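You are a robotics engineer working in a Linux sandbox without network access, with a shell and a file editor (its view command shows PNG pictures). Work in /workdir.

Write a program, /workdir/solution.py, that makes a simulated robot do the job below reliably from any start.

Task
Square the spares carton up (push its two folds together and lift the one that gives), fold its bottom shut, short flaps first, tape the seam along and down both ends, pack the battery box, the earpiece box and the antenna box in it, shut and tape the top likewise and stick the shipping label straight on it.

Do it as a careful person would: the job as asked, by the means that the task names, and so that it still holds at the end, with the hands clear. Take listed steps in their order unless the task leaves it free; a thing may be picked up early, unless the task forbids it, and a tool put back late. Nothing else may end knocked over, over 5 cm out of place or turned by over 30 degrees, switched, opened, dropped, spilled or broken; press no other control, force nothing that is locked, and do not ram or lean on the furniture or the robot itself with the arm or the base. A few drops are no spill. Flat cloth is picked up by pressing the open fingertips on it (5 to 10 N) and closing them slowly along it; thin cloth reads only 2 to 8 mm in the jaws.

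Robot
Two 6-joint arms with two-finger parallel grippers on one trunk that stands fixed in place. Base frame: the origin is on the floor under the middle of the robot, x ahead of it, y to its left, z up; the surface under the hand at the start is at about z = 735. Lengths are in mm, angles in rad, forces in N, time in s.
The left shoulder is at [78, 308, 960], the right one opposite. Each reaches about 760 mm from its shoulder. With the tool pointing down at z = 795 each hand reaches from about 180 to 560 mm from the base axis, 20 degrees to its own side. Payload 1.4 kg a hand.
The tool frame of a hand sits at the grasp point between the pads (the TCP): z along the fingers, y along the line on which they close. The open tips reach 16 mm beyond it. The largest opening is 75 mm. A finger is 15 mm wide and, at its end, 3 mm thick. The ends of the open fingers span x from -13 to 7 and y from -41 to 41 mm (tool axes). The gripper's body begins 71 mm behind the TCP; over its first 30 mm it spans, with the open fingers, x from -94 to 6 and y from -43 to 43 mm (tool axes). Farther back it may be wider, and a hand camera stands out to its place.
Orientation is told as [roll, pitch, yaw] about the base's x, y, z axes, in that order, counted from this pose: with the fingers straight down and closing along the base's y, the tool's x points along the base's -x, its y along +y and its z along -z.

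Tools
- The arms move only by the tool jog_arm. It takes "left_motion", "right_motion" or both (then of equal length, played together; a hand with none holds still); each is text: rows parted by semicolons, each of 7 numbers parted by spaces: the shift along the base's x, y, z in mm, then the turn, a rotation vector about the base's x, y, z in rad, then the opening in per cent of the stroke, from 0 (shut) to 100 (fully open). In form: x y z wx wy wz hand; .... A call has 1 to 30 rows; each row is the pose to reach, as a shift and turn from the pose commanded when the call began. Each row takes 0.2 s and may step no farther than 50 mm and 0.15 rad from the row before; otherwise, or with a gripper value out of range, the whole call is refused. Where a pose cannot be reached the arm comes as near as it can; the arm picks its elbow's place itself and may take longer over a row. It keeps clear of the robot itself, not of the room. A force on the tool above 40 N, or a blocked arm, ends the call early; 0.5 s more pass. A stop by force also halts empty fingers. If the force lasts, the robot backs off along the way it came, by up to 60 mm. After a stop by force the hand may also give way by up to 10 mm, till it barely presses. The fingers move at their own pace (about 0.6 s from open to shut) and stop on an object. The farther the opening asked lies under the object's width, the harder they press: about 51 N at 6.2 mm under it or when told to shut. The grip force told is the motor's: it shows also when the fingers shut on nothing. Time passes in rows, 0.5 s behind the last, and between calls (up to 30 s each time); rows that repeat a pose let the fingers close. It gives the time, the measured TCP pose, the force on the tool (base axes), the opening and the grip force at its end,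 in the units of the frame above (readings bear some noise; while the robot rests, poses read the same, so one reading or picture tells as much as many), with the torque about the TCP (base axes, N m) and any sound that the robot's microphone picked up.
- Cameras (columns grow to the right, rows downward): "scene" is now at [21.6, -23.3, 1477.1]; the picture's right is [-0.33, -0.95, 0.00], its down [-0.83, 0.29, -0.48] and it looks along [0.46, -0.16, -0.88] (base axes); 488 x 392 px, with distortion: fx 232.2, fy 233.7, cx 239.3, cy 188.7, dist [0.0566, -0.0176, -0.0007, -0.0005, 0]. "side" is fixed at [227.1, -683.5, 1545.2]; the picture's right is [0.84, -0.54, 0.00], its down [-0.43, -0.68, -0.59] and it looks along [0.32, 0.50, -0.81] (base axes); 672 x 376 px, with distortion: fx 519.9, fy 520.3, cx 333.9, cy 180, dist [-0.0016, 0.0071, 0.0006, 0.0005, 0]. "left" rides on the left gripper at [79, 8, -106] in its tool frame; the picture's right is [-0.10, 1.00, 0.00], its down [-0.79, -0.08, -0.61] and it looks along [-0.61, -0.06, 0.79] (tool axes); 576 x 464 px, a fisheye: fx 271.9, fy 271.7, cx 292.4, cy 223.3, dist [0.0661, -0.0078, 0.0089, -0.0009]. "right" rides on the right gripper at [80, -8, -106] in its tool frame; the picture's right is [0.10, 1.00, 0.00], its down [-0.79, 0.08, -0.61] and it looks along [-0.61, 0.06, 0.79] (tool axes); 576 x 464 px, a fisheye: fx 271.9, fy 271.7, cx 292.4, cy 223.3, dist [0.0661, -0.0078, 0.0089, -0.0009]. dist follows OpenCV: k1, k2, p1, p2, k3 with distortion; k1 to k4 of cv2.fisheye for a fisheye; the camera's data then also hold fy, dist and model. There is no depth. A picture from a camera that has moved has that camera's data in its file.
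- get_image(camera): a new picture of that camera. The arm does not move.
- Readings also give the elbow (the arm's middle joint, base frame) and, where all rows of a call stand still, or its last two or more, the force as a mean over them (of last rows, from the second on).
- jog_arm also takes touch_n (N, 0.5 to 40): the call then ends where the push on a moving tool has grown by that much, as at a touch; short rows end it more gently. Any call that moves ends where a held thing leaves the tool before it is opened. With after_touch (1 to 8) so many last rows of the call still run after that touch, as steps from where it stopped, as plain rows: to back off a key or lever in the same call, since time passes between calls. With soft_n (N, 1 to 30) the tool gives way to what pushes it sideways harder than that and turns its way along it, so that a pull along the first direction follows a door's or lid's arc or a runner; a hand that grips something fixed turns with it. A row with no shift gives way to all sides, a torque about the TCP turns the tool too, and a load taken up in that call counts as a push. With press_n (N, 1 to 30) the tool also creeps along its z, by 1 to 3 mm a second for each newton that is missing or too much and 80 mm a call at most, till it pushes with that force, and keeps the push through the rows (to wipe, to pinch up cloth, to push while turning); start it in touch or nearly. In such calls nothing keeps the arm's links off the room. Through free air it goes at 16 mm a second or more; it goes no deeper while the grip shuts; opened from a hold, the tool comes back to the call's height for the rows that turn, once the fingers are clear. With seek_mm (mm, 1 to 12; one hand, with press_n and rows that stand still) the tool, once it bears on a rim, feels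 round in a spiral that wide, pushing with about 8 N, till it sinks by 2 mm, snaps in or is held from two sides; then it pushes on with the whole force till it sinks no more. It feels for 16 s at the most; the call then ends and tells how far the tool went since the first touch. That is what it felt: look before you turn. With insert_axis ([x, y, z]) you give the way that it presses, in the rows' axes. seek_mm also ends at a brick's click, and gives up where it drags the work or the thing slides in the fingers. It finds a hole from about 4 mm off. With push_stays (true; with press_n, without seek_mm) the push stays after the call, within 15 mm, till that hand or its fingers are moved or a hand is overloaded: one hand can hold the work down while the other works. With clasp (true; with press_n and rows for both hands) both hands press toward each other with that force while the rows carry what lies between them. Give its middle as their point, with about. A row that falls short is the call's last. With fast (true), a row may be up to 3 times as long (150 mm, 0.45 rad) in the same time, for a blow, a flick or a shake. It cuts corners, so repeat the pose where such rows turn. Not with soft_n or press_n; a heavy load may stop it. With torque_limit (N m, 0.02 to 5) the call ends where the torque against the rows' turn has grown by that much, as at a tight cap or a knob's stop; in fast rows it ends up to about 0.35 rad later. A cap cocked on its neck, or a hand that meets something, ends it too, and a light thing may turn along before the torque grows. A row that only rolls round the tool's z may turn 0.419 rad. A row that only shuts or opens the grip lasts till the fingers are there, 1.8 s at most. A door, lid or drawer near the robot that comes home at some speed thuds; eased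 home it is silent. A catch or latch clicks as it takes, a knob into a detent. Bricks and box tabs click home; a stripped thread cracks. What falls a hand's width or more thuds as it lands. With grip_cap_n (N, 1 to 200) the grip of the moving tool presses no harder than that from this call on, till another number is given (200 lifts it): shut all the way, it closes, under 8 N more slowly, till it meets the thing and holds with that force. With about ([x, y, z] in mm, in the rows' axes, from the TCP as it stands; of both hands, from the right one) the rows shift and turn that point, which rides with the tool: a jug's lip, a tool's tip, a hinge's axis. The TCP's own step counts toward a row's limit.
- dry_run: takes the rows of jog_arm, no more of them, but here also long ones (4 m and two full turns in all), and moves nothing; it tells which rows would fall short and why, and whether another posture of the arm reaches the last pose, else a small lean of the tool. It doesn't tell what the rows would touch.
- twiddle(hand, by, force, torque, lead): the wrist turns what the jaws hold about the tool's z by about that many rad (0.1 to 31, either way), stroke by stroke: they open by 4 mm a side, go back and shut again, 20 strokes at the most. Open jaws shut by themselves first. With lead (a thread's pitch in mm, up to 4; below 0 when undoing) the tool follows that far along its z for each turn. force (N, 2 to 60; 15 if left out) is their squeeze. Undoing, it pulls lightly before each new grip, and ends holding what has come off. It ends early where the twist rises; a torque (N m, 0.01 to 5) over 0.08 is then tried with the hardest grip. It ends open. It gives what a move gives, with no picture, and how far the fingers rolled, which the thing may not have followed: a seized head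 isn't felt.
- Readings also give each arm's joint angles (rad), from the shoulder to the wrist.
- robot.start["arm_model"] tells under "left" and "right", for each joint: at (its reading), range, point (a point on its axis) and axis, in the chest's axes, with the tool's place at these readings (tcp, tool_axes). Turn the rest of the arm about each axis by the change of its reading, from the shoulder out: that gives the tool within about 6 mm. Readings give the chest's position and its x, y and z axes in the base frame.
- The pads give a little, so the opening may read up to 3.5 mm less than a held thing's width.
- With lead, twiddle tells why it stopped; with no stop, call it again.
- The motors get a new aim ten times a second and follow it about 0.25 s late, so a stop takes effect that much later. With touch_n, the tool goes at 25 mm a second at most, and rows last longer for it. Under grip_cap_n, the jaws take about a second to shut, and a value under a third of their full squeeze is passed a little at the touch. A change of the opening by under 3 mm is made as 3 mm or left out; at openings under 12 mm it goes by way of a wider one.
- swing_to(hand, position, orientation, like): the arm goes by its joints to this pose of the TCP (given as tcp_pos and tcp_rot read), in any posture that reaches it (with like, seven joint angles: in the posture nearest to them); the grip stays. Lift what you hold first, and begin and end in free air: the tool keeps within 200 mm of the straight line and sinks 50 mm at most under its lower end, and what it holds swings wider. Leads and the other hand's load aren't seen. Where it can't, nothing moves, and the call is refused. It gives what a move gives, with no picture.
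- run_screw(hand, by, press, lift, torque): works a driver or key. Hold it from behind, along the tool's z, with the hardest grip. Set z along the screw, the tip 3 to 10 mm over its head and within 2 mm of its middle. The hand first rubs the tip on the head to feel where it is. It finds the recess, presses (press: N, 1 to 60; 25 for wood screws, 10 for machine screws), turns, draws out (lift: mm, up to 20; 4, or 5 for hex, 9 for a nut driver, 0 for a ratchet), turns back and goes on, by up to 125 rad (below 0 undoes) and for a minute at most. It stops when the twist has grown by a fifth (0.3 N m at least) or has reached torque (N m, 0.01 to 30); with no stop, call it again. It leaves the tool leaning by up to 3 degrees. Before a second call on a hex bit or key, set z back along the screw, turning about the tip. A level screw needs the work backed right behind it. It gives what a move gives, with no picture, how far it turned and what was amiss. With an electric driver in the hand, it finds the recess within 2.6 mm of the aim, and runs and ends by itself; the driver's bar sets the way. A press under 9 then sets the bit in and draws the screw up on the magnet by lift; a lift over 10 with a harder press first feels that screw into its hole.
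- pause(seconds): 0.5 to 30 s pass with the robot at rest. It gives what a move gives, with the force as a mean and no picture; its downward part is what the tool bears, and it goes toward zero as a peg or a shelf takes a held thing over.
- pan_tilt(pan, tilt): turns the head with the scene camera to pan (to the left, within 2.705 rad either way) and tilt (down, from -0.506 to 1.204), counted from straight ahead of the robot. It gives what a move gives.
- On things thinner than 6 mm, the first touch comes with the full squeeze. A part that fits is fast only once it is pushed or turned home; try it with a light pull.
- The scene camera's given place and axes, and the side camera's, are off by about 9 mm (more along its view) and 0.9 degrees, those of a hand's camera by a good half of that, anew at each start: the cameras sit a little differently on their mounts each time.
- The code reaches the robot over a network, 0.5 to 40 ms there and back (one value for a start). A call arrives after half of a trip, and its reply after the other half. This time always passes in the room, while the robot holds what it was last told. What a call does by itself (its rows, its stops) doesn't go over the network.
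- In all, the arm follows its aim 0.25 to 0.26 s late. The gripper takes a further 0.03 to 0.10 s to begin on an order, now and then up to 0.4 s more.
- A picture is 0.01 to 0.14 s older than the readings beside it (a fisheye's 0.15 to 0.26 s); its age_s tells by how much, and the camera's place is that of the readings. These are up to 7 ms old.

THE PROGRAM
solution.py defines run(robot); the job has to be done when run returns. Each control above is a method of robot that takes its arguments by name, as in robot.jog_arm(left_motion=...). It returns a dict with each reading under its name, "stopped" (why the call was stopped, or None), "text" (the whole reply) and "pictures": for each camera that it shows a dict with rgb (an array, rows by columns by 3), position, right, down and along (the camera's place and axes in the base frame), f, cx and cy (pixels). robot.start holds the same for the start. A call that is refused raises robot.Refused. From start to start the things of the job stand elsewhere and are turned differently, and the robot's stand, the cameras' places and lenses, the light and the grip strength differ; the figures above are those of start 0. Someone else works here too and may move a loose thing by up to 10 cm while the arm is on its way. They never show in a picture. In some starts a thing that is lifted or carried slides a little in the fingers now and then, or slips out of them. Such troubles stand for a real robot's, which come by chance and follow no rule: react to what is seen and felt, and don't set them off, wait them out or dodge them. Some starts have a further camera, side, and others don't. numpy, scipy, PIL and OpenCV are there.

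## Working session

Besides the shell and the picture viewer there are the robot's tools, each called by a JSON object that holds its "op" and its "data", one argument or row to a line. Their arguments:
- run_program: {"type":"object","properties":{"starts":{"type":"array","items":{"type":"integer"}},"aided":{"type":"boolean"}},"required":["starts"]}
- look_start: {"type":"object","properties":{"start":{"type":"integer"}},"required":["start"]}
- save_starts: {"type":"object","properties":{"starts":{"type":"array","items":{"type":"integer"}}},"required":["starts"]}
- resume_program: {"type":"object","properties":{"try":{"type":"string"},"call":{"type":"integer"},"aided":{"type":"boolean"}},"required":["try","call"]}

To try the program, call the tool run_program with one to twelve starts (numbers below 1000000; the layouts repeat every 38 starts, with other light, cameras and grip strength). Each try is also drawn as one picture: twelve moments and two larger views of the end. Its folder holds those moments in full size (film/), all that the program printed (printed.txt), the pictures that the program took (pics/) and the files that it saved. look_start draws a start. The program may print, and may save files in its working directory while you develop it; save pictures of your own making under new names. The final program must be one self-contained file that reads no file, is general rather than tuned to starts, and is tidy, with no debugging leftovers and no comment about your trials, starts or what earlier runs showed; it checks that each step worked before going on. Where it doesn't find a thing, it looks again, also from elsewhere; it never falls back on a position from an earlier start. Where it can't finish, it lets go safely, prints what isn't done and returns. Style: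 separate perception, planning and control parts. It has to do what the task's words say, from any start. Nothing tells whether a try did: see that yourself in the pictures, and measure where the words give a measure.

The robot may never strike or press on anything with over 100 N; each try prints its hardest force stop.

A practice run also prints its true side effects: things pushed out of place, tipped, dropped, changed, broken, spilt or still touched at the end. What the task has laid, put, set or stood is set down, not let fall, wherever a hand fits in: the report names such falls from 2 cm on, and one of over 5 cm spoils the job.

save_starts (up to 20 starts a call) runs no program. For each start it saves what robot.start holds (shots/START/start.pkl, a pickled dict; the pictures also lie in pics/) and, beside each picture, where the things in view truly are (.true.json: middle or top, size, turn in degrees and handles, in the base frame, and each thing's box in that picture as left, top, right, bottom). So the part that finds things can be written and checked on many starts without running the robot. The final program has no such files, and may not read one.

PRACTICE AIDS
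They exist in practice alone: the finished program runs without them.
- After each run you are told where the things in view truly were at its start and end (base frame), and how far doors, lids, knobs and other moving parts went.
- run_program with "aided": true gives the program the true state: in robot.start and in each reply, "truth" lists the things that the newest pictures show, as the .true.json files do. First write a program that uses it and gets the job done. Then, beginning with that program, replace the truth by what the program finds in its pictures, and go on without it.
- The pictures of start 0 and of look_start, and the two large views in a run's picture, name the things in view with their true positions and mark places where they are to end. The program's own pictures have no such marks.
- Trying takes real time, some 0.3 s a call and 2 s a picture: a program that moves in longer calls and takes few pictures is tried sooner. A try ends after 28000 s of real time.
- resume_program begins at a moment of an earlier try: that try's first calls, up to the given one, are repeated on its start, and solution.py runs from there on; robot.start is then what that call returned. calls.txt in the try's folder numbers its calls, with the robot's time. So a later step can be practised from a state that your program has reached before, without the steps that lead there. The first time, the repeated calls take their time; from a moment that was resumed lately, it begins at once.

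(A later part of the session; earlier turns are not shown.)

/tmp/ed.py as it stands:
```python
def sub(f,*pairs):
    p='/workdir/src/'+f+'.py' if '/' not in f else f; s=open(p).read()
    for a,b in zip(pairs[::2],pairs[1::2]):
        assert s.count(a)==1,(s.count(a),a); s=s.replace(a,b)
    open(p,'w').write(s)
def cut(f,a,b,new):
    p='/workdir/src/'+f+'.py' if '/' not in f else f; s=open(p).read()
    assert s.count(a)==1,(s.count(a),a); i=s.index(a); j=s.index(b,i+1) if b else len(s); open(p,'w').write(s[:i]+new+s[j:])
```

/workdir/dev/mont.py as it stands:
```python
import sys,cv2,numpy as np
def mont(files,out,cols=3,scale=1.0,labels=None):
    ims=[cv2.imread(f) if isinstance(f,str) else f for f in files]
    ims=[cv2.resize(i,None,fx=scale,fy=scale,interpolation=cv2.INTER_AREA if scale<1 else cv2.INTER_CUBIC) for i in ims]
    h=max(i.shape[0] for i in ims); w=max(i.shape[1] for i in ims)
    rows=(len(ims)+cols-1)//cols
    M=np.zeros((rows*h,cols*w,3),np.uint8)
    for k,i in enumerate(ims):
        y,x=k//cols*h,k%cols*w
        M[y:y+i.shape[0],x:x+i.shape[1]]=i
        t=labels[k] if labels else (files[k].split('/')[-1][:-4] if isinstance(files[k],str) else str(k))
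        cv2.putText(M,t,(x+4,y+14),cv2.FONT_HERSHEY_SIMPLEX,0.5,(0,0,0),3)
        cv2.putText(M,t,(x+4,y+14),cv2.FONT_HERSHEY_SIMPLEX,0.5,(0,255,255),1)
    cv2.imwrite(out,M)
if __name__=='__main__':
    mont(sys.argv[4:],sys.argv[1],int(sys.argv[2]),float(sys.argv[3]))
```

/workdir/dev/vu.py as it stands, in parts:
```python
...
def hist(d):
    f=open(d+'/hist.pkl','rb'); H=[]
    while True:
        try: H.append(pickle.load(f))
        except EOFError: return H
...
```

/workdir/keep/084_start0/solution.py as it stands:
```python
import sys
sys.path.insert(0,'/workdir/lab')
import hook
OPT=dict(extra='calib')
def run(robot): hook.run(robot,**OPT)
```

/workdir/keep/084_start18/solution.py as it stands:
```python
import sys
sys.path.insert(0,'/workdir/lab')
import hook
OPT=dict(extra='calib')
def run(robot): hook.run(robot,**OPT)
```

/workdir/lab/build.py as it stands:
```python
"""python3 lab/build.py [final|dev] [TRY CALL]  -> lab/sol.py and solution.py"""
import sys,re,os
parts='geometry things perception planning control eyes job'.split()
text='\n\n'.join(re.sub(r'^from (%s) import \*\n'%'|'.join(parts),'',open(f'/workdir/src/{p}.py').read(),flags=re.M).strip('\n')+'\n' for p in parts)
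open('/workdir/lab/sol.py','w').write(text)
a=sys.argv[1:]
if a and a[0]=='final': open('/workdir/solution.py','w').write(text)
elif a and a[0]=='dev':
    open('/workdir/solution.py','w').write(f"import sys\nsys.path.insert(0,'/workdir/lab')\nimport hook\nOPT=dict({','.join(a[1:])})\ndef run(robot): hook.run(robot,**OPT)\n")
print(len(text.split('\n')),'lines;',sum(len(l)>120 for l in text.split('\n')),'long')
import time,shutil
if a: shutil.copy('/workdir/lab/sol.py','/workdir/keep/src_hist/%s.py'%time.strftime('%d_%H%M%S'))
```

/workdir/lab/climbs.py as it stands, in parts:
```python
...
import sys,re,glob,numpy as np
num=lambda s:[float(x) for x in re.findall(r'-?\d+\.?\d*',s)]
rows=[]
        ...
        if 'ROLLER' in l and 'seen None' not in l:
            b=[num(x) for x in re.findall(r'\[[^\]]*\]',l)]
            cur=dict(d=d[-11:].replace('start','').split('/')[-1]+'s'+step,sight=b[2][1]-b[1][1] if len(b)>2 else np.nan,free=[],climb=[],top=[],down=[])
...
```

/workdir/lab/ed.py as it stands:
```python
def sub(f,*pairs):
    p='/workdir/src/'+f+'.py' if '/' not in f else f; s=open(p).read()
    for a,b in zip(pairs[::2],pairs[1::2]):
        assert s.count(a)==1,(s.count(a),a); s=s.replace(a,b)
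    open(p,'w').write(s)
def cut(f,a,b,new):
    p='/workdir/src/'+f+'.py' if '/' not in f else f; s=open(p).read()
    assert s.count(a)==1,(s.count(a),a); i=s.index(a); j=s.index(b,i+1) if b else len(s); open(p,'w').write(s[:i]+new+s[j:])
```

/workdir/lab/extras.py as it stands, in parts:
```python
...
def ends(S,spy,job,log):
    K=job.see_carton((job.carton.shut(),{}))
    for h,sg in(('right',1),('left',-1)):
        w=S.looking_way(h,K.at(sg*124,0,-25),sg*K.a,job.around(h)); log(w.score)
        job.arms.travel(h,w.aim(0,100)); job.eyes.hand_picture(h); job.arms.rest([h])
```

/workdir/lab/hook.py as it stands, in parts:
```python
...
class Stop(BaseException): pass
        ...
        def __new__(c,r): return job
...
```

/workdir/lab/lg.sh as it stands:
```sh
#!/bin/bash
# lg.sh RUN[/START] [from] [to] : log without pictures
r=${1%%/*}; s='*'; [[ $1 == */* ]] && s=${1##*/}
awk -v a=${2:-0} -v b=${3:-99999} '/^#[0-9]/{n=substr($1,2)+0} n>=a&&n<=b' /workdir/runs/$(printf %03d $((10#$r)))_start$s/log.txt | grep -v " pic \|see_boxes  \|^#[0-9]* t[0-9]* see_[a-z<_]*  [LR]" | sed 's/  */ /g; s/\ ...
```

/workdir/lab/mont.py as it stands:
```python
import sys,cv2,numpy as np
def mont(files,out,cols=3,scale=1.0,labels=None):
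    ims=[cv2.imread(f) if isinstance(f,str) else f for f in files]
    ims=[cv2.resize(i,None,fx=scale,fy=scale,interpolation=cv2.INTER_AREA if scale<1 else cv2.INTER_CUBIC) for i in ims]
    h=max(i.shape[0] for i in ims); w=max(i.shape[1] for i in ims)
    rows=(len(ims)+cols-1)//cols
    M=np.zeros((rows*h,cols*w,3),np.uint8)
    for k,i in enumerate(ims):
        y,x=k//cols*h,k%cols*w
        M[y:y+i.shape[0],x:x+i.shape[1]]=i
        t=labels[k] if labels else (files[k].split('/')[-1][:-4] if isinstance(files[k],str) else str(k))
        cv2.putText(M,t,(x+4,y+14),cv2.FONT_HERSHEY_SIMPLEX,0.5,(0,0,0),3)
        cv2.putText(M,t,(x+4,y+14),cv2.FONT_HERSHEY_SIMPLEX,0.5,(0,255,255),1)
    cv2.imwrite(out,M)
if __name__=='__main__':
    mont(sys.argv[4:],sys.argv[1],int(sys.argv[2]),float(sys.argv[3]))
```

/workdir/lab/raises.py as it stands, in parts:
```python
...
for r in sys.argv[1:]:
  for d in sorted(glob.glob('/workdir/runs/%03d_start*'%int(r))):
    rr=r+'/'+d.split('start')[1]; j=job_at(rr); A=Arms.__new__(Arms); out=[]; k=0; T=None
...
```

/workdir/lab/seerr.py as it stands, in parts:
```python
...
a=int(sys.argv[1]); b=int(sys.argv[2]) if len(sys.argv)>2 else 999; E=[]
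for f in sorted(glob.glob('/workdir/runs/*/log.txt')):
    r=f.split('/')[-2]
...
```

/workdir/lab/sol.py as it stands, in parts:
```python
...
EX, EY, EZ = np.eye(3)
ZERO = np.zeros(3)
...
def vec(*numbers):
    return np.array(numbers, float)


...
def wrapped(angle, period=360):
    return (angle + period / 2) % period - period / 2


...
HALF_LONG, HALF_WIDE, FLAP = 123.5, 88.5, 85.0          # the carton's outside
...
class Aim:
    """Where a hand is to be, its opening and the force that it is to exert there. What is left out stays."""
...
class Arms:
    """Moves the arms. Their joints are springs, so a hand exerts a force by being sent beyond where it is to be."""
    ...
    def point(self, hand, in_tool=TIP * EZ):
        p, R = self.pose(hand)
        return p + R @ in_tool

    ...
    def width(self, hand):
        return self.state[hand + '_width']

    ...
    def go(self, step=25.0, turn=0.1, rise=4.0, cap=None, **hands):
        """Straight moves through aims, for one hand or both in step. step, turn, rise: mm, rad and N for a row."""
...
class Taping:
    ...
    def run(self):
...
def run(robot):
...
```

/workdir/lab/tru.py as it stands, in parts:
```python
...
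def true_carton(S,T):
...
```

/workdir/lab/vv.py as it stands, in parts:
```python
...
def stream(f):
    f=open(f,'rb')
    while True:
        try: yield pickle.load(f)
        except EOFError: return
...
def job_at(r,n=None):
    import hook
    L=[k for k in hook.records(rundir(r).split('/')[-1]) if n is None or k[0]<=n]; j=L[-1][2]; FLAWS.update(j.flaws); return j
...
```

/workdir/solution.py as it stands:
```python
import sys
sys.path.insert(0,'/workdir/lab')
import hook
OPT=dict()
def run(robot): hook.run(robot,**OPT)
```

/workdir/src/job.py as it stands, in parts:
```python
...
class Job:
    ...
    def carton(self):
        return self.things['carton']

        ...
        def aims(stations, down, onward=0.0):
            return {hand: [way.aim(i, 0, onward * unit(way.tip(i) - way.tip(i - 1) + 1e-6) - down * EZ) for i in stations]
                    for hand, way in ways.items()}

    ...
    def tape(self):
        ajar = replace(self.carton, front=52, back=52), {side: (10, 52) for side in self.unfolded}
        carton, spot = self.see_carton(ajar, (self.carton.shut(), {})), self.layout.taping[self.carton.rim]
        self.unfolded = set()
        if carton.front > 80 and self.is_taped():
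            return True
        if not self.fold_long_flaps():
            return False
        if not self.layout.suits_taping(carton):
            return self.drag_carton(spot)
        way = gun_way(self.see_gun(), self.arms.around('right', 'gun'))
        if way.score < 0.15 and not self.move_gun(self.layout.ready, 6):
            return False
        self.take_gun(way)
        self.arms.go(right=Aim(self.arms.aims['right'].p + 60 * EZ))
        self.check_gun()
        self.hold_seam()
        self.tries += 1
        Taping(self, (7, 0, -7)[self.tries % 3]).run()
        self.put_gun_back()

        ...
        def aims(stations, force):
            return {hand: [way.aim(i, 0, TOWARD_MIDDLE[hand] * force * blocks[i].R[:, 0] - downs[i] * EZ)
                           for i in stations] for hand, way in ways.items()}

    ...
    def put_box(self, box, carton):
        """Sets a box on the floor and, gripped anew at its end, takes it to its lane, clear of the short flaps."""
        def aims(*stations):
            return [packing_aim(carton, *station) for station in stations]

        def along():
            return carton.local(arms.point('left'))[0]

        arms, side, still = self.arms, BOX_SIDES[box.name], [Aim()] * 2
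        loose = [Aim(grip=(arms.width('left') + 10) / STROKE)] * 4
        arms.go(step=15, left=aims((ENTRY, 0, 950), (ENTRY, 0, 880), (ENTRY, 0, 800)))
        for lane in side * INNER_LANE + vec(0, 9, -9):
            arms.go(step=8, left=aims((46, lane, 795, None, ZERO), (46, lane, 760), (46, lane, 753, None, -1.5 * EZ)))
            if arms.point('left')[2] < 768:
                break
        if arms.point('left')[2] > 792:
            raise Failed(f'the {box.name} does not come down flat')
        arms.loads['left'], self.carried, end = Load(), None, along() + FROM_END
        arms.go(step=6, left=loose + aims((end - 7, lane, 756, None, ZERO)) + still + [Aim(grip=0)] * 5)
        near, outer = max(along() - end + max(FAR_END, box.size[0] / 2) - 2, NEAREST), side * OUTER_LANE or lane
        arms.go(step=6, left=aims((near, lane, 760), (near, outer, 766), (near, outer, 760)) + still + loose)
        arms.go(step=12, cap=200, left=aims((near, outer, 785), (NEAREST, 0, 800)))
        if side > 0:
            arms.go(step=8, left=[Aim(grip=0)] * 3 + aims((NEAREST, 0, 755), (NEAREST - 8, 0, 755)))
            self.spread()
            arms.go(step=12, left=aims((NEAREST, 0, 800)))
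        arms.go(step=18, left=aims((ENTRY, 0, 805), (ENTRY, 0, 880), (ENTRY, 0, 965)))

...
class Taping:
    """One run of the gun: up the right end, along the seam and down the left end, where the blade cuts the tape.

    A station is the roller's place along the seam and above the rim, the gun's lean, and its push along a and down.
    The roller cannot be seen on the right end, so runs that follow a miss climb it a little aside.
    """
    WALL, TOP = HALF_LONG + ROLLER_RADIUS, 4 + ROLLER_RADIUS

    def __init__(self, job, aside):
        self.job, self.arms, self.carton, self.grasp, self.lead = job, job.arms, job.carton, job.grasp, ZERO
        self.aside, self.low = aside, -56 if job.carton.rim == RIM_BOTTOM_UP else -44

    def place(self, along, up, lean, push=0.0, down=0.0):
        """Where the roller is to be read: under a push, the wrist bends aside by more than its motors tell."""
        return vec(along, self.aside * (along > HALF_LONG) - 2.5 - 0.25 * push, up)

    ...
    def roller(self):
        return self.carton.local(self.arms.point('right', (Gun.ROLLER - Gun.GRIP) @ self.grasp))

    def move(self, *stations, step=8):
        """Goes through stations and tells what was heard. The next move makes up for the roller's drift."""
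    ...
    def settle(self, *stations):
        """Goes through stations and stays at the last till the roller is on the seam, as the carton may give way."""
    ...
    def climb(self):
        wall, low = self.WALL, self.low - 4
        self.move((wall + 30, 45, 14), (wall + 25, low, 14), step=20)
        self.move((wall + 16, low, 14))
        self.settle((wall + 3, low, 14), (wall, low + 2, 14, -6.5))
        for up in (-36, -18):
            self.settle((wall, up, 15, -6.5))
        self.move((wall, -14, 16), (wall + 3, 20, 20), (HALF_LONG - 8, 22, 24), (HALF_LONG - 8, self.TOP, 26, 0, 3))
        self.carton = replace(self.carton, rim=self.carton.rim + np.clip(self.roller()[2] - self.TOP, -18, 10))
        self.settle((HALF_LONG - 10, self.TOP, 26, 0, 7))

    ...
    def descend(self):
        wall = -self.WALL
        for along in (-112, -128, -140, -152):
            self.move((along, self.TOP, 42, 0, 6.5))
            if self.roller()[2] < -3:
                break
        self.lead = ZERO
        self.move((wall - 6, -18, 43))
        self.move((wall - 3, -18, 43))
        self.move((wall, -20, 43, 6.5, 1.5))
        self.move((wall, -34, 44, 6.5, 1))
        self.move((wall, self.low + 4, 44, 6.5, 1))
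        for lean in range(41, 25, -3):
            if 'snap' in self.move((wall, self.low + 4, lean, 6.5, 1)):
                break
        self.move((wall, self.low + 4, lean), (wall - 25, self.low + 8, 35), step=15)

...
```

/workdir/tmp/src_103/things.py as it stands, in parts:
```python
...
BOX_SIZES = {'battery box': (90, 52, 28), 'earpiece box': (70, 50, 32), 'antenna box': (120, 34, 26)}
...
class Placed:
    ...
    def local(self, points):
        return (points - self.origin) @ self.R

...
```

```bash
cd /workdir && export OMP_NUM_THREADS=1 PYTHONPATH=$PYTHONPATH:lab:tmp && cat > lab/ups.py <<'EOF'
"""ups.py RUN..: per taping, the climb: true along/across/up, lean, sounds"""
import sys,re,glob
num=lambda s:[float(x) for x in re.findall(r'-?\d+\.?\d*',s)]
for r in sys.argv[1:]:
  for d in sorted(glob.glob('/workdir/runs/%03d_start*'%int(r))):
    out=None
    for l in open(d+'/log.txt'):
        if l.startswith('== '): step=l.split()[1]
        if 'ROLLER' in l: out=[]
        elif l.startswith('      aim') and out is not None:
            b=[num(x) for x in re.findall(r'\[[^\]]*\]',l)]
            if len(b)<5: continue
            a=b[0]+[0,0]; s=''.join(w[0].upper() for w in re.findall('snap|rip',l))
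            if a[0]<100 and out: print(d[14:].replace('_start','/'),step,*out); out=None
            elif a[3]<-3: out.append('%d,%d,%d F%d%s'%(*b[3],-b[2][0],s))
            elif a[4]>2: out.append('|%d%s'%(b[3][0],s))
EOF
python3 lab/ups.py 102 103 | cut -c1-150
```

```text
102/12 5 136,-1,-51 F6 137,2,-33 F6R 136,3,-13 F6 |101R |101R
102/12 9 136,3,-38 F6R 137,0,-33 F6R 137,0,-14 F7R |102 |102R
102/13 5 136,-2,-45 F6 137,-6,-31 F6R 134,-3,-8 F6R |97RR |102
102/14 5 138,0,-52 F6 136,0,-36 F6R 135,1,-16 F6R |102R |102R
102/14 9 136,-1,-40 F6R 135,-5,-35 F7R 137,-2,-13 F7R |100R |100
102/16 5 137,0,-50 F6 137,1,-30 F6R 135,0,-9 F6 |101R |105R
102/16 9 137,-1,-38 F6R 138,-4,-31 F7R 136,-4,-13 F7R |98 |102R
102/17 5 137,0,-51 F6 135,3,-33 F6R 134,3,-10 F6 |106R |107R
102/17 9 136,3,-42 F6R 138,0,-37 F7 137,-1,-17 F7R |107R |106
102/19 5 138,1,-53 F6 135,0,-34 F6R 134,-2,-15 F6R |104RR |106
102/19 9 136,-1,-43 F6R 138,-2,-36 F7 136,-4,-16 F7R |107R |107
102/20 5 136,-2,-49 F6 136,-5,-34 F6R 136,-4,-26 F6 135,-2,-9 F6R |102R |104R
102/20 9 136,-4,-36 F6R 136,-3,-28 F7R 136,-2,-11 F7R |99R |103
102/21 5 136,-3,-46 F6 139,-4,-32 F6R 136,-2,-9 F6R |100R |100R
102/21 9 137,1,-39 F6R 137,-1,-30 F7R 137,-2,-8 F7R |99 |103R
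102/22 5 136,-13,-52 F5 136,-7,-51 F5 137,-5,-47 F5R 136,-3,-32 F5R 136,-3,-8 F5R |99R |101
102/22 9 136,0,-38 F6R 136,-2,-30 F6R 137,-3,-14 F7R |105R |104
102/23 5 138,-1,-62 F6 136,2,-41 F6 136,2,-22 F6R |110R |111
102/23 9 138,5,-55 F6R 137,1,-48 F6 135,0,-29 F6SR |120R |115
102/25 5 135,-11,-48 F6 136,-9,-48 F5 137,-6,-47 F5 136,-2,-33 F6R 137,0,-8 F6R |102 |103R
102/25 9 136,0,-35 F6R 138,1,-27 F6 138,1,-10 F7R |103R |107
103/13 5 136,0,-52 F6 137,-12,-36 F6R 135,-5,-27 F5R 136,-2,-11 F5R |103R |104
103/13 9 136,0,-40 F6R 135,2,-26 F6R 137,1,-10 F7R |100R |105
103/24 5 137,1,-59 F6 138,-1,-40 F6R 135,1,-16 F6 |109R |109
103/24 9 137,1,-39 F6R 137,2,-28 F7R 137,2,-10 F7R |102 |106R |113
103/28 5 137,1,-52 F6 136,1,-32 F6R 135,3,-9 F6R |102RR |103
103/28 9 137,0,-40 F6R 138,-1,-33 F6R 136,-1,-13 F6R |101 |104R
103/29 5 137,3,-58 F6 137,3,-39 F6 135,3,-19 F6R |110R |110
103/29 9 138,5,-44 F6R 136,2,-37 F7 136,1,-17 F7R |109R |107
103/30 5 138,-2,-40 F6R 136,-6,-29 F7 136,-7,-4 F6R 134,-4,-1 F6 |91R |98R
103/30 9 137,1,-32 F7R 137,3,-23 F7 136,3,-4 F7R |96R |98R
103/31 5 139,3,-59 F6 138,7,-38 F6 135,6,-18 F6R |104 |106SR |110
103/31 5 139,-1,-57 F5 137,-1,-40 F6 134,-2,-19 F6R |106SR |105
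103/31 5 140,16,-58 F6 138,15,-39 F6 136,15,-18 F6 |105R |103
103/31 5 141,10,-58 F6 138,5,-38 F6 135,6,-19 F6R |102SR |103
103/31 5 138,0,-60 F5 137,2,-41 F6 136,2,-23 F6R |106SR |107
103/31 5 139,16,-59 F6 138,14,-38 F6 135,12,-17 F6R |102 |105SR
103/31 5 138,7,-56 F5 138,6,-41 F6 135,5,-18 F6R |106SR |106
103/31 5 140,0,-58 F5 136,2,-37 F6 135,4,-17 F6R |101 |102SR |109
103/31 5 138,13,-57 F5 138,12,-36 F6 136,11,-17 F5R |104SR |105
103/31 5 138,6,-55 F6 138,7,-37 F6 136,9,-15 F5R |106 |107SR
103/31 5 140,-2,-54 F5 138,0,-38 F6 135,4,-17 F5R |105R |104 |110
103/31 9 136,1,-44 F6R 137,1,-38 F6 137,2,-19 F6R |106R |107
103/32 5 136,0,-43 F6R 136,0,-29 F6 135,0,-6 F6R |92R |95R
103/32 9 137,-1,-40 F6R 137,-3,-34 F7R 136,-6,-16 F7 137,-4,-12 F7R |95 |97R
103/33 5 137,-1,-47 F6 136,-4,-33 F6R 136,0,-27 F6 134,2,-4 F6R |98R |100R
103/33 9 138,1,-36 F6R 137,2,-25 F7R 137,4,-8 F7R |102R |102 |107
103/35 5 137,-3,-54 F6 136,-2,-35 F6R 134,-2,-15 F6 |104R |103R
103/35 9 138,-3,-44 F6R 137,-6,-35 F6 137,-5,-17 F6R |105R |105
103/36 5 135,-10,-50 F6 138,-8,-50 F5 136,-2,-49 F6 137,2,-30 F6R 137,2,-9 F6R |98R |102
103/36 9 136,1,-33 F6R 137,0,-25 F7 136,-1,-9 F7R |100R |108
```

```bash
cd /workdir && export OMP_NUM_THREADS=1 PYTHONPATH=$PYTHONPATH:lab:tmp && cat > tmp/a.py <<'EOF'
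import sys,re,glob,numpy as np
np.set_printoptions(precision=1,suppress=True,linewidth=200)
num=lambda s:[float(x) for x in re.findall(r'-?\d+\.?\d*',s)]
R=[]
for r in (97,98,102,103):
  for d in sorted(glob.glob('/workdir/runs/%03d_start*'%int(r))):
    out=None; seen=set()
    for l in open(d+'/log.txt'):
        if l.startswith('== '): step=l.split()[1]
        if 'ROLLER' in l and 'None' not in l and step not in seen: seen.add(step); out={'s':[num(x) for x in re.findall(r'\[[^\]]*\]',l)]}
        elif l.startswith('      aim') and out is not None:
            b=[num(x) for x in re.findall(r'\[[^\]]*\]',l)]
            if len(b)<5: continue
            a=b[0]+[0,0]
            if a[3]<-3: out['c']=b; out.setdefault('f',b)
            elif a[4]>2:
                c,s,f=out['c'],out['s'],out['f']
                if len(s)>2: R.append([int(step),s[1][2]-s[0][2],s[2][2]-s[0][2],s[1][0]-s[0][0],s[2][0]-s[0][0],f[3][2],c[1][2],c[3][2],c[3][2]-c[1][2],b[1][0],b[3][0],b[3][2]-b[1][2]])
                out=None
R=np.array(R); print('step, sight up seen, true; along seen, true; first true; last read, true, diff; land read, true, updiff')
for s in(5,9): print(R[R[:,0]==s].mean(0),R[R[:,0]==s].std(0),sep='\n')
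np.set_printoptions(precision=2); print(np.corrcoef(R.T)[[7,10]]); print(np.sort(R[:,7]),np.sort(R[:,10]))
EOF
python3 tmp/a.py
```

```text
step, sight up seen, true; along seen, true; first true; last read, true, diff; land read, true, updiff
[  5.    0.6   7.6   0.6  -5.9 -51.3 -17.8 -10.1   7.8 105.5 102.1   7.3]
[0.  1.9 3.7 1.7 3.7 4.8 3.7 5.7 3.7 2.  4.2 3.3]
[  9.    0.1   7.1   0.1  -5.5 -40.8 -18.9 -12.2   6.7 107.  103.5   6.4]
[0.  1.5 3.1 1.7 3.7 4.5 3.4 5.2 4.  3.  5.  3.8]
[[-0.19  0.47  0.71  0.46 -0.09  0.27  0.73  1.    0.77 -0.55 -0.57  0.69]
 [ 0.15 -0.31 -0.81 -0.3   0.33 -0.43  0.03 -0.57 -0.86  0.8   1.   -0.84]]
[-29. -22. -20. -19. -19. -18. -18. -17. -17. -17. -17. -16. -16. -16. -15. -15. -15. -14. -14. -14. -14. -13. -13. -13. -13. -13. -13. -12. -12. -11. -11. -11. -11. -10. -10. -10. -10. -10. -10.
 -10.  -9.  -9.  -9.  -9.  -9.  -9.  -9.  -8.  -8.  -8.  -8.  -8.  -7.  -7.  -7.  -7.  -6.  -6.  -4.  -4.  -4.  -3.  -3.  -1.  -1.   0.   4.] [ 91.  92.  94.  95.  96.  97.  97.  98.  98.  98.  99.  99.  99. 100. 100. 100. 100. 100. 100. 100. 100. 101. 101. 101. 101. 102. 102. 102. 102. 102. 102. 102. 102. 102. 103. 103. 103. 103. 104.
 104. 104. 104. 104. 104. 104. 104. 105. 105. 105. 105. 105. 105. 106. 106. 106. 107. 107. 107. 107. 108. 109. 109. 109. 109. 110. 110. 120.]
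```

```bash
cd /workdir && export OMP_NUM_THREADS=1 PYTHONPATH=$PYTHONPATH:lab:tmp && python3 lab/tapes.py 102 103 | sed 's/.*down//' | awk '{print $3,$4,$5}' | tr '/' ' ' | awk 'NF==6{for(i=1;i<=6;i++){s[i]+=$i;q[i]+=$i*$i};n++} END{for(i=1;i<=6;i++)printf "%.1f(%.1f) ",s[i]/n,sqrt(q[i]/n-(s[i]/n)^2); print ""}'
python3 - <<'EOF'
from ed import *
sub('job','''        Taping(self, (7, 0, -7)[self.tries % 3]).run()''','''        Taping(self, vec((0, 7, 4), ZERO, (0, -7, 4))[self.tries % 3]).run()''',
'climb it a little aside.','climb it a little aside and higher.',
'''vec(along, self.aside * (along > HALF_LONG) - 2.5 - 0.25 * push, up)''','''vec(along, -2.5 - 0.25 * push, up) + self.aside * (along > HALF_LONG)''',
'''        self.move((wall, -14, 16), (wall + 3, 20, 20), (HALF_LONG - 8, 22, 24), (HALF_LONG - 8, self.TOP, 26, 0, 3))
''','''        if self.roller()[2] < -18:
            self.move((wall, -14, 15, -6.5))
        self.move((wall, -14, 16), (wall + 3, 20, 20), (HALF_LONG - 4, 22, 24), (HALF_LONG - 4, self.TOP, 26, 0, 3))
''','self.settle((HALF_LONG - 10, self.TOP, 26, 0, 7))','self.settle((HALF_LONG - 7, self.TOP, 26, 0, 7))',
'''        self.lead = ZERO
        self.move((wall - 6''','''        self.lead = 6 * EY
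        self.move((wall - 6''')
EOF
python3 lab/build.py; W=170 lab/lg.sh 103/35 385 445 | cut -c1-170
```

```text
-10.1(5.0) -22.4(2.2) -4.5(4.1) -36.5(2.5) -1.9(3.9) -49.0(4.6) 
2948 lines; 18 long
#385 t747 overfold_flap R[446 -110 861] F[-2 0 1] | 422 -85 -62.0 U sk1.6 LRFB -1 89 1 -0
#386 t748 overfold_flap R[448 -112 849] F[-4 -4 1] | 422 -85 -62.0 U sk1.6 LRFB -1 98 1 -0
#387 t750 overfold_flap R[457 -131 800] F[-1 3 11] | 422 -85 -62.0 U sk1.6 LRFB ? 139 1 -0
#388 t761 overfold_flap pause | 422 -85 -62.0 U sk1.6 LRFB ? 140 1 -0
#389 t765 fold_short_flap R[460 -138 911] F[2 5 -1] | 423 -85 -62.0 U sk1.6 LRFB -1 85 1 -0
== 8 fold the top shut @389 t765 cpu63 real867
 SEE carton 426 -84 -61.3 U sk-2.2 LRFB 0 86 2 -0 | true 425 -87 -62.0 U sk1.6 LRFB -1 ? 1 ?
#392 t775 fold_short_flap R[377 59 959] F[-1 0 1] | 423 -85 -62.0 U sk1.6 LRFB -1 85 1 -0
#393 t779 fold_short_flap R[408 -18 870] F[-6 2 7] | 423 -85 -62.0 U sk1.6 LRFB 72 117 1 -0
#394 t781 fold_short_flap R[414 -12 878] F[-4 0 2] | 424 -87 -62.0 U sk1.6 LRFB 68 85 1 -0
#395 t782 overfold_flap R[418 -13 869] F[-2 0 3] | 424 -87 -62.0 U sk1.6 LRFB 79 85 1 -0
#396 t783 overfold_flap R[417 -17 858] F[4 3 4] | 424 -87 -62.0 U sk1.6 LRFB 90 85 1 -0
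#397 t784 overfold_flap R[416 -15 854] F[-2 0 3] | 424 -87 -62.0 U sk1.6 LRFB 94 85 1 -0
#398 t786 overfold_flap R[406 1 789] F[0 -1 3] | 424 -87 -62.0 U sk1.6 LRFB 150 88 1 -0
#399 t797 overfold_flap pause 
#400 t801 fold_short_flap R[402 8 907] F[3 1 -1] | 421 -78 -61.0 U sk1.6 LRFB 91 85 1 -0
== 8 fold the top shut @400 t801 cpu65 real908
 SEE carton 424 -77 -60.3 U sk-2.4 LRFB 94 86 2 -1 | true 422 -79 -61.0 U sk1.6 LRFB 91 ? 1 ?
#403 t810 pinch L[458 22 958] F[-2 0 0] w45.0 | 421 -78 -61.0 U sk1.6 LRFB 91 85 1 -0
#404 t812 pinch L[459 22 915] F[3 -1 1] w45.0 
#405 t813 pinch L[459 22 913] F[1 0 2] w2.5 | 421 -78 -61.0 U sk1.6 LRFB 91 85 1 0
#406 t817 tow L[485 -43 913] F[-2 2 2] w2.5 | 478 -148 -44.0 U sk1.6 LRFB 91 85 1 0
#407 t820 unpinch L[488 -40 913] F[1 -1 0] w44.6 | 478 -148 -43.0 U sk1.6 LRFB 91 85 1 0
#408 t821 unpinch L[461 -18 949] F[4 -3 -1] w44.6 
== 8 fold the top shut @408 t821 cpu68 real929
 SEE carton 481 -148 -43.1 U sk-2.5 LRFB 94 86 2 -0 | true 478 -148 -43.0 U sk0.0 LRFB ? 85 1 ?
#411 t828 fold_long_flap L[497 -34 951] F[-2 3 1] | 478 -148 -43.0 U sk1.6 LRFB 91 85 1 0
#412 t830 fold_long_flap L[495 -29 927] F[-2 0 13] | 478 -148 -43.0 U sk1.6 LRFB 91 85 1 -2
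#413 t831 fold_long_flap L[475 -50 925] F[0 6 13] | 478 -149 -43.0 U sk1.3 LRFB 91 85 1 14
#414 t832 fold_long_flap L[467 -58 921] F[-1 5 13] | 478 -150 -43.0 U sk0.9 LRFB 91 86 1 22
!! Trouble: the back flap does not give.
#415 t834 let_go L[474 -51 929] F[4 -2 2] | 478 -150 -43.0 U sk0.9 LRFB 91 85 1 16
#416 t835 free L[425 -61 942] F[1 -2 0] | 467 -160 -36.0 U sk0.9 LRFB 91 85 1 9
#417 t836 free L[410 -61 1005] F[0 0 -1] 
#418 t839 free L[336 376 1005] F[1 -1 0] | 467 -160 -36.0 U sk0.0 LRFB ? 85 1 ?
== 8 fold the top shut @418 t839 cpu69 real945
 SEE carton 470 -160 -35.6 U sk-2.1 LRFB 94 86 2 8 | true 467 -160 -36.0 U sk0.0 LRFB ? 85 1 ?
#420 t845 fold_short_flap R[515 -172 906] F[2 0 2] | 467 -160 -36.0 U sk0.9 LRFB 91 85 1 9
#421 t846 overfold_flap R[506 -171 861] F[-3 0 1] | 467 -160 -36.0 U sk0.9 LRFB 91 90 1 9
#422 t847 overfold_flap R[508 -172 850] F[-6 -2 0] | 467 -160 -36.0 U sk0.9 LRFB 91 99 1 9
#423 t850 overfold_flap R[517 -184 794] F[-6 1 6] | 467 -160 -36.0 U sk0.9 LRFB 91 139 1 9
#424 t860 overfold_flap pause 
#425 t864 fold_short_flap R[530 -195 913] F[-2 0 0] | 478 -166 -37.0 U sk0.9 LRFB 92 85 1 9
== 8 fold the top shut @425 t864 cpu71 real973
 SEE carton 481 -166 -36.7 U sk-1.8 LRFB 94 85 2 8 | true 478 -166 -37.0 U sk0.0 LRFB ? 85 1 ?
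#428 t875 fold_short_flap R[525 -180 908] F[-4 -2 0] | 478 -166 -37.0 U sk0.9 LRFB 91 85 1 9
#429 t876 overfold_flap R[516 -179 860] F[-4 -2 0] | 478 -166 -37.0 U sk0.9 LRFB 91 91 1 9
#430 t877 overfold_flap R[518 -179 849] F[-3 0 1] | 478 -166 -37.0 U sk0.9 LRFB 91 99 1 9
#431 t880 overfold_flap R[529 -192 795] F[-7 1 8] | 478 -166 -37.0 U sk0.9 LRFB 91 139 1 9
#432 t890 overfold_flap pause 
#433 t894 fold_short_flap R[540 -202 913] F[-1 0 -2] | 487 -172 -38.0 U sk0.9 LRFB 92 85 1 9
== 8 fold the top shut @433 t894 cpu74 real1001
 SEE carton 490 -171 -37.5 U sk-1.7 LRFB 94 44 1 8 | true 487 -172 -38.0 U sk0.0 LRFB ? 85 1 ?
#436 t904 fold_short_flap R[551 -210 944] F[3 2 1] | 487 -172 -38.0 U sk0.9 LRFB 91 85 1 9
#437 t906 fold_short_flap R[511 -200 854] F[-2 -2 6] | 486 -171 -38.0 U sk0.9 LRFB 141 97 1 9
#438 t909 fold_short_flap R[528 -187 850] F[-5 -2 1] | 480 -160 -42.0 U sk0.9 LRFB 91 102 1 9
#439 t910 overfold_flap R[524 -184 858] F[0 0 0] | 480 -160 -42.0 U sk0.9 LRFB 91 94 1 9
#440 t910 overfold_flap R[526 -185 849] F[-4 -1 1] | 480 -160 -42.0 U sk0.9 LRFB 91 101 1 9
#441 t913 overfold_flap R[542 -197 806] F[-7 2 11] | 484 -161 -42.0 U sk0.9 LRFB 91 139 1 9
#442 t924 overfold_flap pause 
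#443 t927 fold_short_flap R[548 -208 913] F[1 2 -1] | 486 -162 -42.0 U sk0.9 LRFB 91 85 1 9
== 8 fold the top shut @443 t927 cpu76 real1035
 SEE carton 489 -161 -42.1 U sk-1.7 LRFB 94 85 1 8 | true 486 -162 -42.0 U sk0.0 LRFB ? 85 1 ?
```

```bash
cd /workdir && export OMP_NUM_THREADS=1 PYTHONPATH=$PYTHONPATH:lab:tmp && W=170 lab/lg.sh 103/35 444 500 | grep -E "long_flap|==|!!" | cut -c1-130; python3 lab/flaps.py 103 | cut -c1-200; cat > tmp/a.py <<'EOF'
from vv import *
for d in sorted(glob.glob('/workdir/runs/10[23]_*')):
    T={}
    for n,name,kw,r,who in stream(d+'/hist.pkl'):
        if who.startswith('look_inside') and name=='get_image': T={t['name']:t for t in r['truth']}
    c=true_carton(S,T)
    if isinstance(c,Carton): print(d[14:],*['%s %s y%d t%d'%(k[:3],c.local(np.array(T[k]['centre'])).round(),wrapped(T[k]['yaw']-c.yaw,180),T[k]['tilt']) for k in BOX_SIZES if k in T])
EOF
python3 tmp/a.py; grep -n "BOX_SIZES =\|BOX_SIDES =\|FLAP\b.*=\|RIM_" src/things.py | head
```

```text
== 8 fold the top shut @451 t948 cpu79 real1054
== 8 fold the top shut @459 t977 cpu82 real1080
== 8 fold the top shut @467 t997 cpu84 real1099
#470 t1005 fold_long_flap L[492 -34 949] F[-4 6 0] | 477 -150 -43.0 U sk0.9 LRFB 91 85 1 8
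#471 t1006 fold_long_flap L[487 -31 919] F[-5 4 12] | 477 -150 -43.0 U sk0.9 LRFB 91 85 1 10
#472 t1008 fold_long_flap L[448 -72 890] F[-2 3 6] | 477 -151 -43.0 U sk0.3 LRFB 91 88 1 51
#473 t1009 fold_long_flap L[441 -77 878] F[0 0 5] | 477 -151 -43.0 U sk0.3 LRFB 91 88 1 61
#474 t1010 fold_long_flap L[432 -72 858] F[-1 2 8] | 477 -151 -43.0 U sk0.3 LRFB 91 89 1 82
#475 t1012 fold_long_flap L[427 -79 855] F[-4 3 14] | 477 -151 -43.0 U sk0.3 LRFB 91 90 1 90
#476 t1019 fold_long_flap pause 
#477 t1021 fold_long_flap L[447 -81 951] F[2 -4 0] | 478 -152 -43.0 U sk0.3 LRFB 91 88 1 53
== 8 fold the top shut @477 t1021 cpu86 real1123
#480 t1030 fold_long_flap L[344 -173 958] F[2 -1 2] | 478 -152 -43.0 U sk0.3 LRFB 91 88 1 53
#481 t1031 fold_long_flap L[339 -169 932] F[-3 3 12] | 478 -152 -43.0 U sk0.3 LRFB 91 88 -1 53
#482 t1032 fold_long_flap L[379 -128 910] F[-3 2 8] | 478 -152 -43.0 U sk0.3 LRFB 91 88 42 53
#483 t1033 fold_long_flap L[383 -119 886] F[3 -4 3] | 478 -152 -43.0 U sk0.3 LRFB 91 88 60 53
#484 t1034 fold_long_flap L[373 -107 861] F[0 -1 9] | 478 -152 -44.0 U sk0.3 LRFB 91 90 90 53
#485 t1038 fold_long_flap L[388 -113 858] F[-4 4 15] | 478 -152 -44.0 U sk0.3 LRFB 91 90 90 50
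#486 t1044 fold_long_flap pause 
#487 t1047 fold_long_flap L[386 -130 957] F[3 -4 0] | 482 -156 -43.0 U sk0.3 LRFB 91 88 53 50
== 8 fold the top shut @487 t1047 cpu87 real1147
== 9 tape the top @489 t1050 cpu87 real1149
103/13 BR 147>88(91) e-1 s4 | BL 146>88(90) e1 s2 | UR 134>81(84) e-1 s0 | UR 134>81(85) e-1 s0 | UL 145>88(88) e1 s0
103/24 BR 143>85(88) e1 s7 | BL 148>90(90) e0 s-1 | UR 147>89(95) e0 s0 | UL 147>89(86) e0 s0 | UL 148>90(85) e0 s0
103/26 
103/28 BR 142>76(79) e1 s18 | BR 145>90(94) e1 s13 | BL 146>88(88) e0 s6 | UR 139>84(87) e0 s0 | UR 140>85(87) e-1 s0 | UL 147>89(87) e0 s0 | UL 148>91(90) e1 s0
103/29 BR 148>90(92) e4 s-1 | BL 145>86(86) e-5 s12 | BL 153>93(86) e-4 s0 | UR 148>90(88) e3 s0 | UL 140>85(87) e-4 s0 | UL 140>85(87) e-4 s0
103/30 BR 148>90(93) e2 s0 | BL 151>92(91) e-3 s-1 | UR 134>81(83) e1 s0 | UR 134>81(84) e1 s0 | UL 149>90(83) e0 s0 | UL 148>90(83) e-1 s0
103/31 BR 146>94(98) e0 s8 | BL 146>88(88) e0 s8 | UR 150>91(96) e0 s0 | UL 150>91(92) e0 s0
103/32 BR 145>88(90) e2 s0 | BL 148>90(90) e-3 s-1 | UR 146>88(89) e1 s0 | UL 147>89(88) e-1 s0
103/33 BR 150>91(94) e0 s0 | BL 147>89(89) e0 s0 | UR 149>91(84) e0 s0 | UR 150>91(96) e0 s0 | UL 147>89(85) e0 s0 | UL 147>90(87) e-1 s0
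103/34 
103/35 BR 149>91(94) e2 s0 | BL 151>92(93) e-1 s0 | UR 139>84(86) e0 s0 | UR 140>85(86) e0 s0 | UL 150>91(94) e0 s-2 | !!back flap does not give. | UR 139>85(85) e2 s0 | UR 139>85(44) e2 s0 | UR 139>8
103/36 BR 146>89(91) e3 s0 | BL 146>88(89) e-3 s0 | UR 146>89(90) e1 s0 | UL 145>88(86) e-2 s0 | UL 147>90(85) e-2 s0
102_start12 bat [  9. -58. -81.] y-1 t3 ear [ 16.  61. -79.] y0 t4 ant [ -2.  -3. -81.] y0 t0
102_start14 bat [  7. -59. -81.] y0 t3 ear [ 18.  61. -79.] y0 t4 ant [ -9.  -3. -81.] y1 t0
102_start16 bat [  9. -59. -81.] y0 t3 ear [ 17.  60. -79.] y0 t4 ant [  4.  -0. -81.] y2 t0
102_start17 bat [  8. -59. -81.] y0 t3 ear [ 19.  62. -79.] y0 t4 ant [  0.  -4. -81.] y1 t0
102_start19 bat [ 10. -59. -81.] y0 t3 ear [ 20.  61. -79.] y0 t4 ant [ -1.  -1. -81.] y2 t0
102_start20 bat [ 15. -60. -81.] y-1 t3 ear [ 17.  59. -79.] y0 t4 ant [ -1.  -4. -81.] y1 t0
102_start21 bat [ 10. -59. -81.] y0 t3 ear [ 21.  61. -79.] y0 t4 ant [  0.   2. -81.] y1 t0
102_start22 bat [ 12. -59. -81.] y0 t3 ear [ 21.  60. -79.] y0 t4 ant [ -3.  -3. -81.] y3 t0
102_start23 bat [  8. -59. -81.] y0 t3 ear [ 17.  61. -79.] y0 t4 ant [ -1.  -2. -81.] y1 t0
102_start25 bat [ 18. -59. -81.] y0 t3 ear [ 14.  61. -79.] y0 t4 ant [ -4.  -6. -81.] y3 t0
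103_start13 bat [ 13. -58. -81.] y-1 t3 ear [ 25.  60. -79.] y0 t5 ant [ 24.  -1. -81.] y1 t3
103_start24 bat [ 11. -60. -81.] y0 t3 ear [ 15.  56. -79.] y6 t4 ant [-241.   13.  -88.] y11 t0
103_start28 bat [  6. -57. -81.] y-3 t3 ear [ 13.  56. -79.] y5 t3 ant [  8.   2. -81.] y1 t0
103_start29 bat [  9. -59. -81.] y0 t3 ear [  8.  57. -79.] y4 t3 ant [ -6.  -1. -81.] y2 t0
103_start30 bat [ 12. -59. -81.] y0 t3 ear [ 25.  59. -79.] y2 t5 ant [ -2.  -4. -81.] y3 t0
103_start31 bat [ 10. -59. -81.] y0 t3 ear [ 22.  58. -79.] y4 t4 ant [ -3.  -4. -81.] y2 t0
103_start32 bat [  9. -58. -81.] y-1 t3 ear [ 23.  60. -79.] y0 t4 ant [  2.   2. -81.] y3 t0
103_start33 bat [ 12. -59. -81.] y0 t3 ear [  6.  55. -79.] y8 t3 ant [ -2.  -8. -81.] y4 t0
103_start35 bat [ 12. -59. -81.] y0 t3 ear [ 15.  60. -79.] y0 t4 ant [ 20.  -0. -81.] y0 t0
103_start36 bat [ 12. -59. -81.] y0 t3 ear [ 11.  55. -79.] y8 t3 ant [  5.  -2. -81.] y0 t0
8:HALF_LONG, HALF_WIDE, FLAP = 123.5, 88.5, 85.0          # the carton's outside
9:RIM_BOTTOM_UP, RIM_UPRIGHT = 920.0, 836.0               # height of the upper flaps' creases
12:BOX_SIZES = {'battery box': (90, 52, 28), 'earpiece box': (70, 50, 32), 'antenna box': (120, 34, 26)}
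13:BOX_SIDES = {'battery box': -1, 'earpiece box': 1, 'antenna box': 0}            # where they go, across the carton
206:    rim: float = RIM_BOTTOM_UP
220:        return 4.0 if self.rim == RIM_BOTTOM_UP and self.left + self.right < 120 else 0.5
```

```bash
cd /workdir && export OMP_NUM_THREADS=1 PYTHONPATH=$PYTHONPATH:lab:tmp && cat lab/pk.py; python3 lab/pk.py 103/35 | tail -16 | cut -c1-170;  python3 lab/pk.py 103/13 | tail -14 | cut -c1-170
```

```text
"""pk.py RUN/START [from to]: packing in the true carton's axes"""
from vv import *
def pk(r,a=0,b=9999):
    T={}; last={}; A=Arms.__new__(Arms); j=job_at(r); K=None
    for n,f,kw,st,who in stream(rundir(r)+'/hist.pkl'):
        now={x['name']:x for x in st.get('truth') or []}; o=[]
        k=true_carton(S,now) if now else None
        if isinstance(k,Carton): K=k
        if K is None or not a<=n<=b or not who.split('<')[0] in('put_box','take_box','grip_box','let_go','put_box_back') or f!='jog_arm': continue
        A.state=st; tip=A.point('left')
        for k in BOX_SIZES:
            if k in now:
                t=now[k]; v=np.r_[K.local(vec(*t['centre']))[:2],t['centre'][2],wrapped(t['yaw']-K.yaw,180),t['tilt']]
                if k not in last or np.abs(v-last[k]).max()>2.5:
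                    if 'put_box' in who or abs(v[0])<120 and abs(v[1])<85: o.append('%s %d %d %d y%d t%d'%(k[:3],*v))
                    elif norm(tip-t['centre'])<120: o.append('(%s tip %d %d %d t%d)'%(k[:3],*(tip-t['centre'])@rz(t['yaw']),t['tilt']))
                    last[k]=v
        print(n,who[:3],'%d %d %d w%.0f'%(*K.local(tip)[:2],tip[2],A.width('left')),*o,st.get('heard',''),(st['stopped'] or '')[-30:])
if __name__=='__main__': pk(sys.argv[1],*map(int,sys.argv[2:]))
334 put 42 3 798 w59  
335 put 36 2 750 w0  
349 put 42 2 794 w40 bat 12 -58 755 y0 t3 ear 15 60 757 y0 t4 ant -252 208 748 y-52 t0  
350 put 63 2 960 w40  
356 gri -269 233 817 w60  
358 gri -267 234 749 w60  
359 gri -270 234 746 w33 (ant tip 32 3 -1 t0)  
360 tak -270 232 813 w33 (ant tip 29 3 -1 t0)  
361 tak 61 5 1023 w33 ant 45 0 1012 y-1 t21  
364 put 60 5 799 w33 ant 39 3 796 y-1 t1  
365 put 44 2 757 w33 ant 24 0 756 y-1 t1  
366 put 67 6 757 w33 ant 24 2 755 y3 t1  
367 put 62 2 757 w43 ant 20 0 755 y0 t0  
368 put 54 3 796 w43  
369 put 74 3 960 w43  
415 let -64 88 921 w0  
393 put 38 0 752 w0 ant -127 276 748 y64 t0  
407 put 42 2 794 w40 bat 12 -58 755 y-2 t3 ear 24 59 758 y-1 t5  
408 put 65 2 960 w40  
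414 gri -114 300 817 w60 bat 14 -58 755 y-2 t3 ear 27 58 758 y-1 t5 (ant tip 24 2 69 t0)  
416 gri -112 299 750 w60  
417 gri -113 299 748 w32 (ant tip 24 4 0 t0)  
418 tak -115 298 810 w32 (ant tip 24 5 0 t1)  
419 tak 58 2 1022 w32 bat 12 -58 755 y-2 t3 ear 24 59 758 y-1 t5 ant 43 -3 1010 y1 t21  
422 put 59 2 800 w32 ant 40 0 796 y1 t1  
423 put 43 0 758 w32 ant 24 -4 755 y1 t0  
424 put 67 2 759 w32 ant 24 0 756 y1 t1  
425 put 65 2 758 w42  
426 put 55 2 799 w42  
427 put 73 1 961 w42  
```

```bash
cd /workdir && export OMP_NUM_THREADS=1 PYTHONPATH=$PYTHONPATH:lab:tmp && cat > lab/ends.py <<'EOF'
"""ends.py RUN..: in put_box: tip along (read) and the box's true end after set-down, regrip, shift"""
from vv import *
R={k:[] for k in BOX_SIZES}
for d in sorted(x for a in sys.argv[1:] for x in glob.glob('/workdir/runs/%03d_*'%int(a))):
    r='%d/%s'%(int(d[14:17]),d.split('start')[1]); job_at(r); A=Arms.__new__(Arms); T={}; seq=[]
    for n,f,kw,st,who in stream(d+'/hist.pkl'):
        T.update({x['name']:x for x in st.get('truth') or []})
        if who.startswith('put_box<') and f=='jog_arm':
            A.state=st; K=true_carton(S,T); seq.append((K.local(A.point('left'))[0],A.width('left'),{k:K.local(vec(*T[k]['centre']))[0]+BOX_SIZES[k][0]/2 for k in BOX_SIZES}))
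        if who.startswith('look_inside') and seq:
            k=min(BOX_SIZES,key=lambda k:abs(seq[0][2][k]-BOX_SIZES[k][0]/2-50))
            if len(seq) in(6,8): R[k].append([v for s in seq[1:4] for v in(s[0],s[2][k])])
            seq=[]
for k,v in R.items(): print(k,len(v),np.mean(v,0),np.std(v,0),np.max(v,0))
EOF
python3 lab/ends.py 102 103
```

```text
battery box 19 [43.6 72.9 66.4 71.5 50.2 54.9] [2.4 3.4 2.6 3.  3.1 1.2] [48.  80.4 70.6 77.2 53.8 57.4]
earpiece box 10 [45.5 73.6 68.2 72.4 47.5 52.1] [2.8 5.6 2.6 7.1 1.5 5.9] [49.8 82.2 71.9 82.4 49.3 60.6]
antenna box 19 [44.8 76.3 67.8 76.3 52.6 61.5] [2.2 5.3 2.4 5.1 4.2 8.1] [50.5 84.6 73.4 84.6 65.4 83.9]
```

```bash
cd /workdir && export OMP_NUM_THREADS=1 PYTHONPATH=$PYTHONPATH:lab:tmp && python3 - <<'EOF'
from ed import *
sub('job','''        arms.go(step=6, left=aims((near, lane, 760), (near, outer, 766), (near, outer, 760)) + still + loose)
''','''        arms.go(step=6, left=aims((near, lane, 760), (near, outer, 766)))
        if along() > near + 7:
            arms.go(rise=1, left=Aim(push=EZ - 2 * carton.a))
        arms.go(step=6, left=aims((near, outer, 760, None, ZERO)) + still + loose)
''')
sub('lab/ends.py','len(seq) in(6,8): R[k].append([v for s in seq[1:4]','len(seq) in(7,9): R[k].append([v for s in seq[1:5]')
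EOF
python3 lab/build.py dev; awk 'length>120{print FILENAME":"FNR": "$0}' src/*.py
```

```text
2951 lines; 18 long
src/control.py:152:             legs = {hand: (rows[hand][-1], way[min(i, len(way) - 1)].after(rows[hand][-1])) for hand, way in ways.items()}
src/job.py:146:             return {hand: [way.aim(i, 0, onward * unit(way.tip(i) - way.tip(i - 1) + 1e-6) - down * EZ) for i in stations]
src/job.py:321:         arms.go(step=10, right=[overfolding_aim(tube, angle, 2) for angle in (100, 110, 118)] + [overfolding_aim(tube, 120, 1, 3)])
src/job.py:463:         return taped_share(picture, find_again(picture, carton) or carton, (HALF_LONG, 0, -6), (HALF_LONG, 0, -38)) > 0.85
src/job.py:714:         self.carton = self.carton.put(find_again(self.job.eyes.picture(), self.job.carton.put(self.carton)) or self.carton)
src/perception.py:92:             'antenna box': lambda: ramp(yellow, 0.25, 0.45) * ramp(yellow - 2.5 * red, 0.05, 0.2) * ramp(red, -0.1, -0.03),
src/perception.py:185:         return offsets[best] + 0.25 * np.clip((after - before) / (2 * peak - before - after + 1e-9), -1, 1), clear[rows, best]
src/perception.py:197:         """How well the picture bears a thing out, by its paint and its edges. Once it is fitted, all edges must show."""
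src/perception.py:355:     left = edge(grid(front + np.arange(10, 150, 4), range(90, 540, 3), [TABLE]).T.reshape(-1, 150, 3).swapaxes(0, 1), EY)
src/perception.py:356:     table, shown, fitting = picture.refine(Table(front, left, 0), picture.paint('table'), dict(x=10, y=10, yaw=3), (6, 4, 2))
src/perception.py:508:     """The roller of the gun, which is held with these axes, by the edges of the tape that runs down to it and round it."""
src/perception.py:520:     scores = ((step - blur * np.abs(outward @ across)) * (0.3 + 0.7 * picture.sample(picture.paint('tape'), deep))).mean(1)
src/planning.py:191:         obstacles = obstacles + [replace(ways[hand], p=ways[hand].p[1:-1:2], R=ways[hand].R[1:-1:2]).balls(SHUT_HAND, 20)]
src/planning.py:207:     """For n holds on a thing (in its own axes): over it, on it, the stations CARRYING, down at the goal, and over it."""
src/planning.py:366:     tips = middle + 2 * EZ + place[..., None] * crease + (FLAP - 23 * np.sqrt(1 - over ** 2)) * along + (23 * over + 6) * outside
src/planning.py:386:                        np.array([sign * place, tilt0, tilt1, sign * (90 - off), sign * (90 - off * kept)]), obstacles + parts)
src/planning.py:475: HAND_CORNERS = np.c_[np.r_[grid((-94, -44, 6), (-43, 43), (-71, -101)).T, vec((99, 0, -106), (79, -25, -100), (79, 25, -100))],
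src/planning.py:494:     pitch, reach, roll = grid(range(-90, 91, 6), (0.48, 0.53, 0.58, 0.63), (-20, -10, 0, 10, 20, 160, 170, 180, 190, 200))
```

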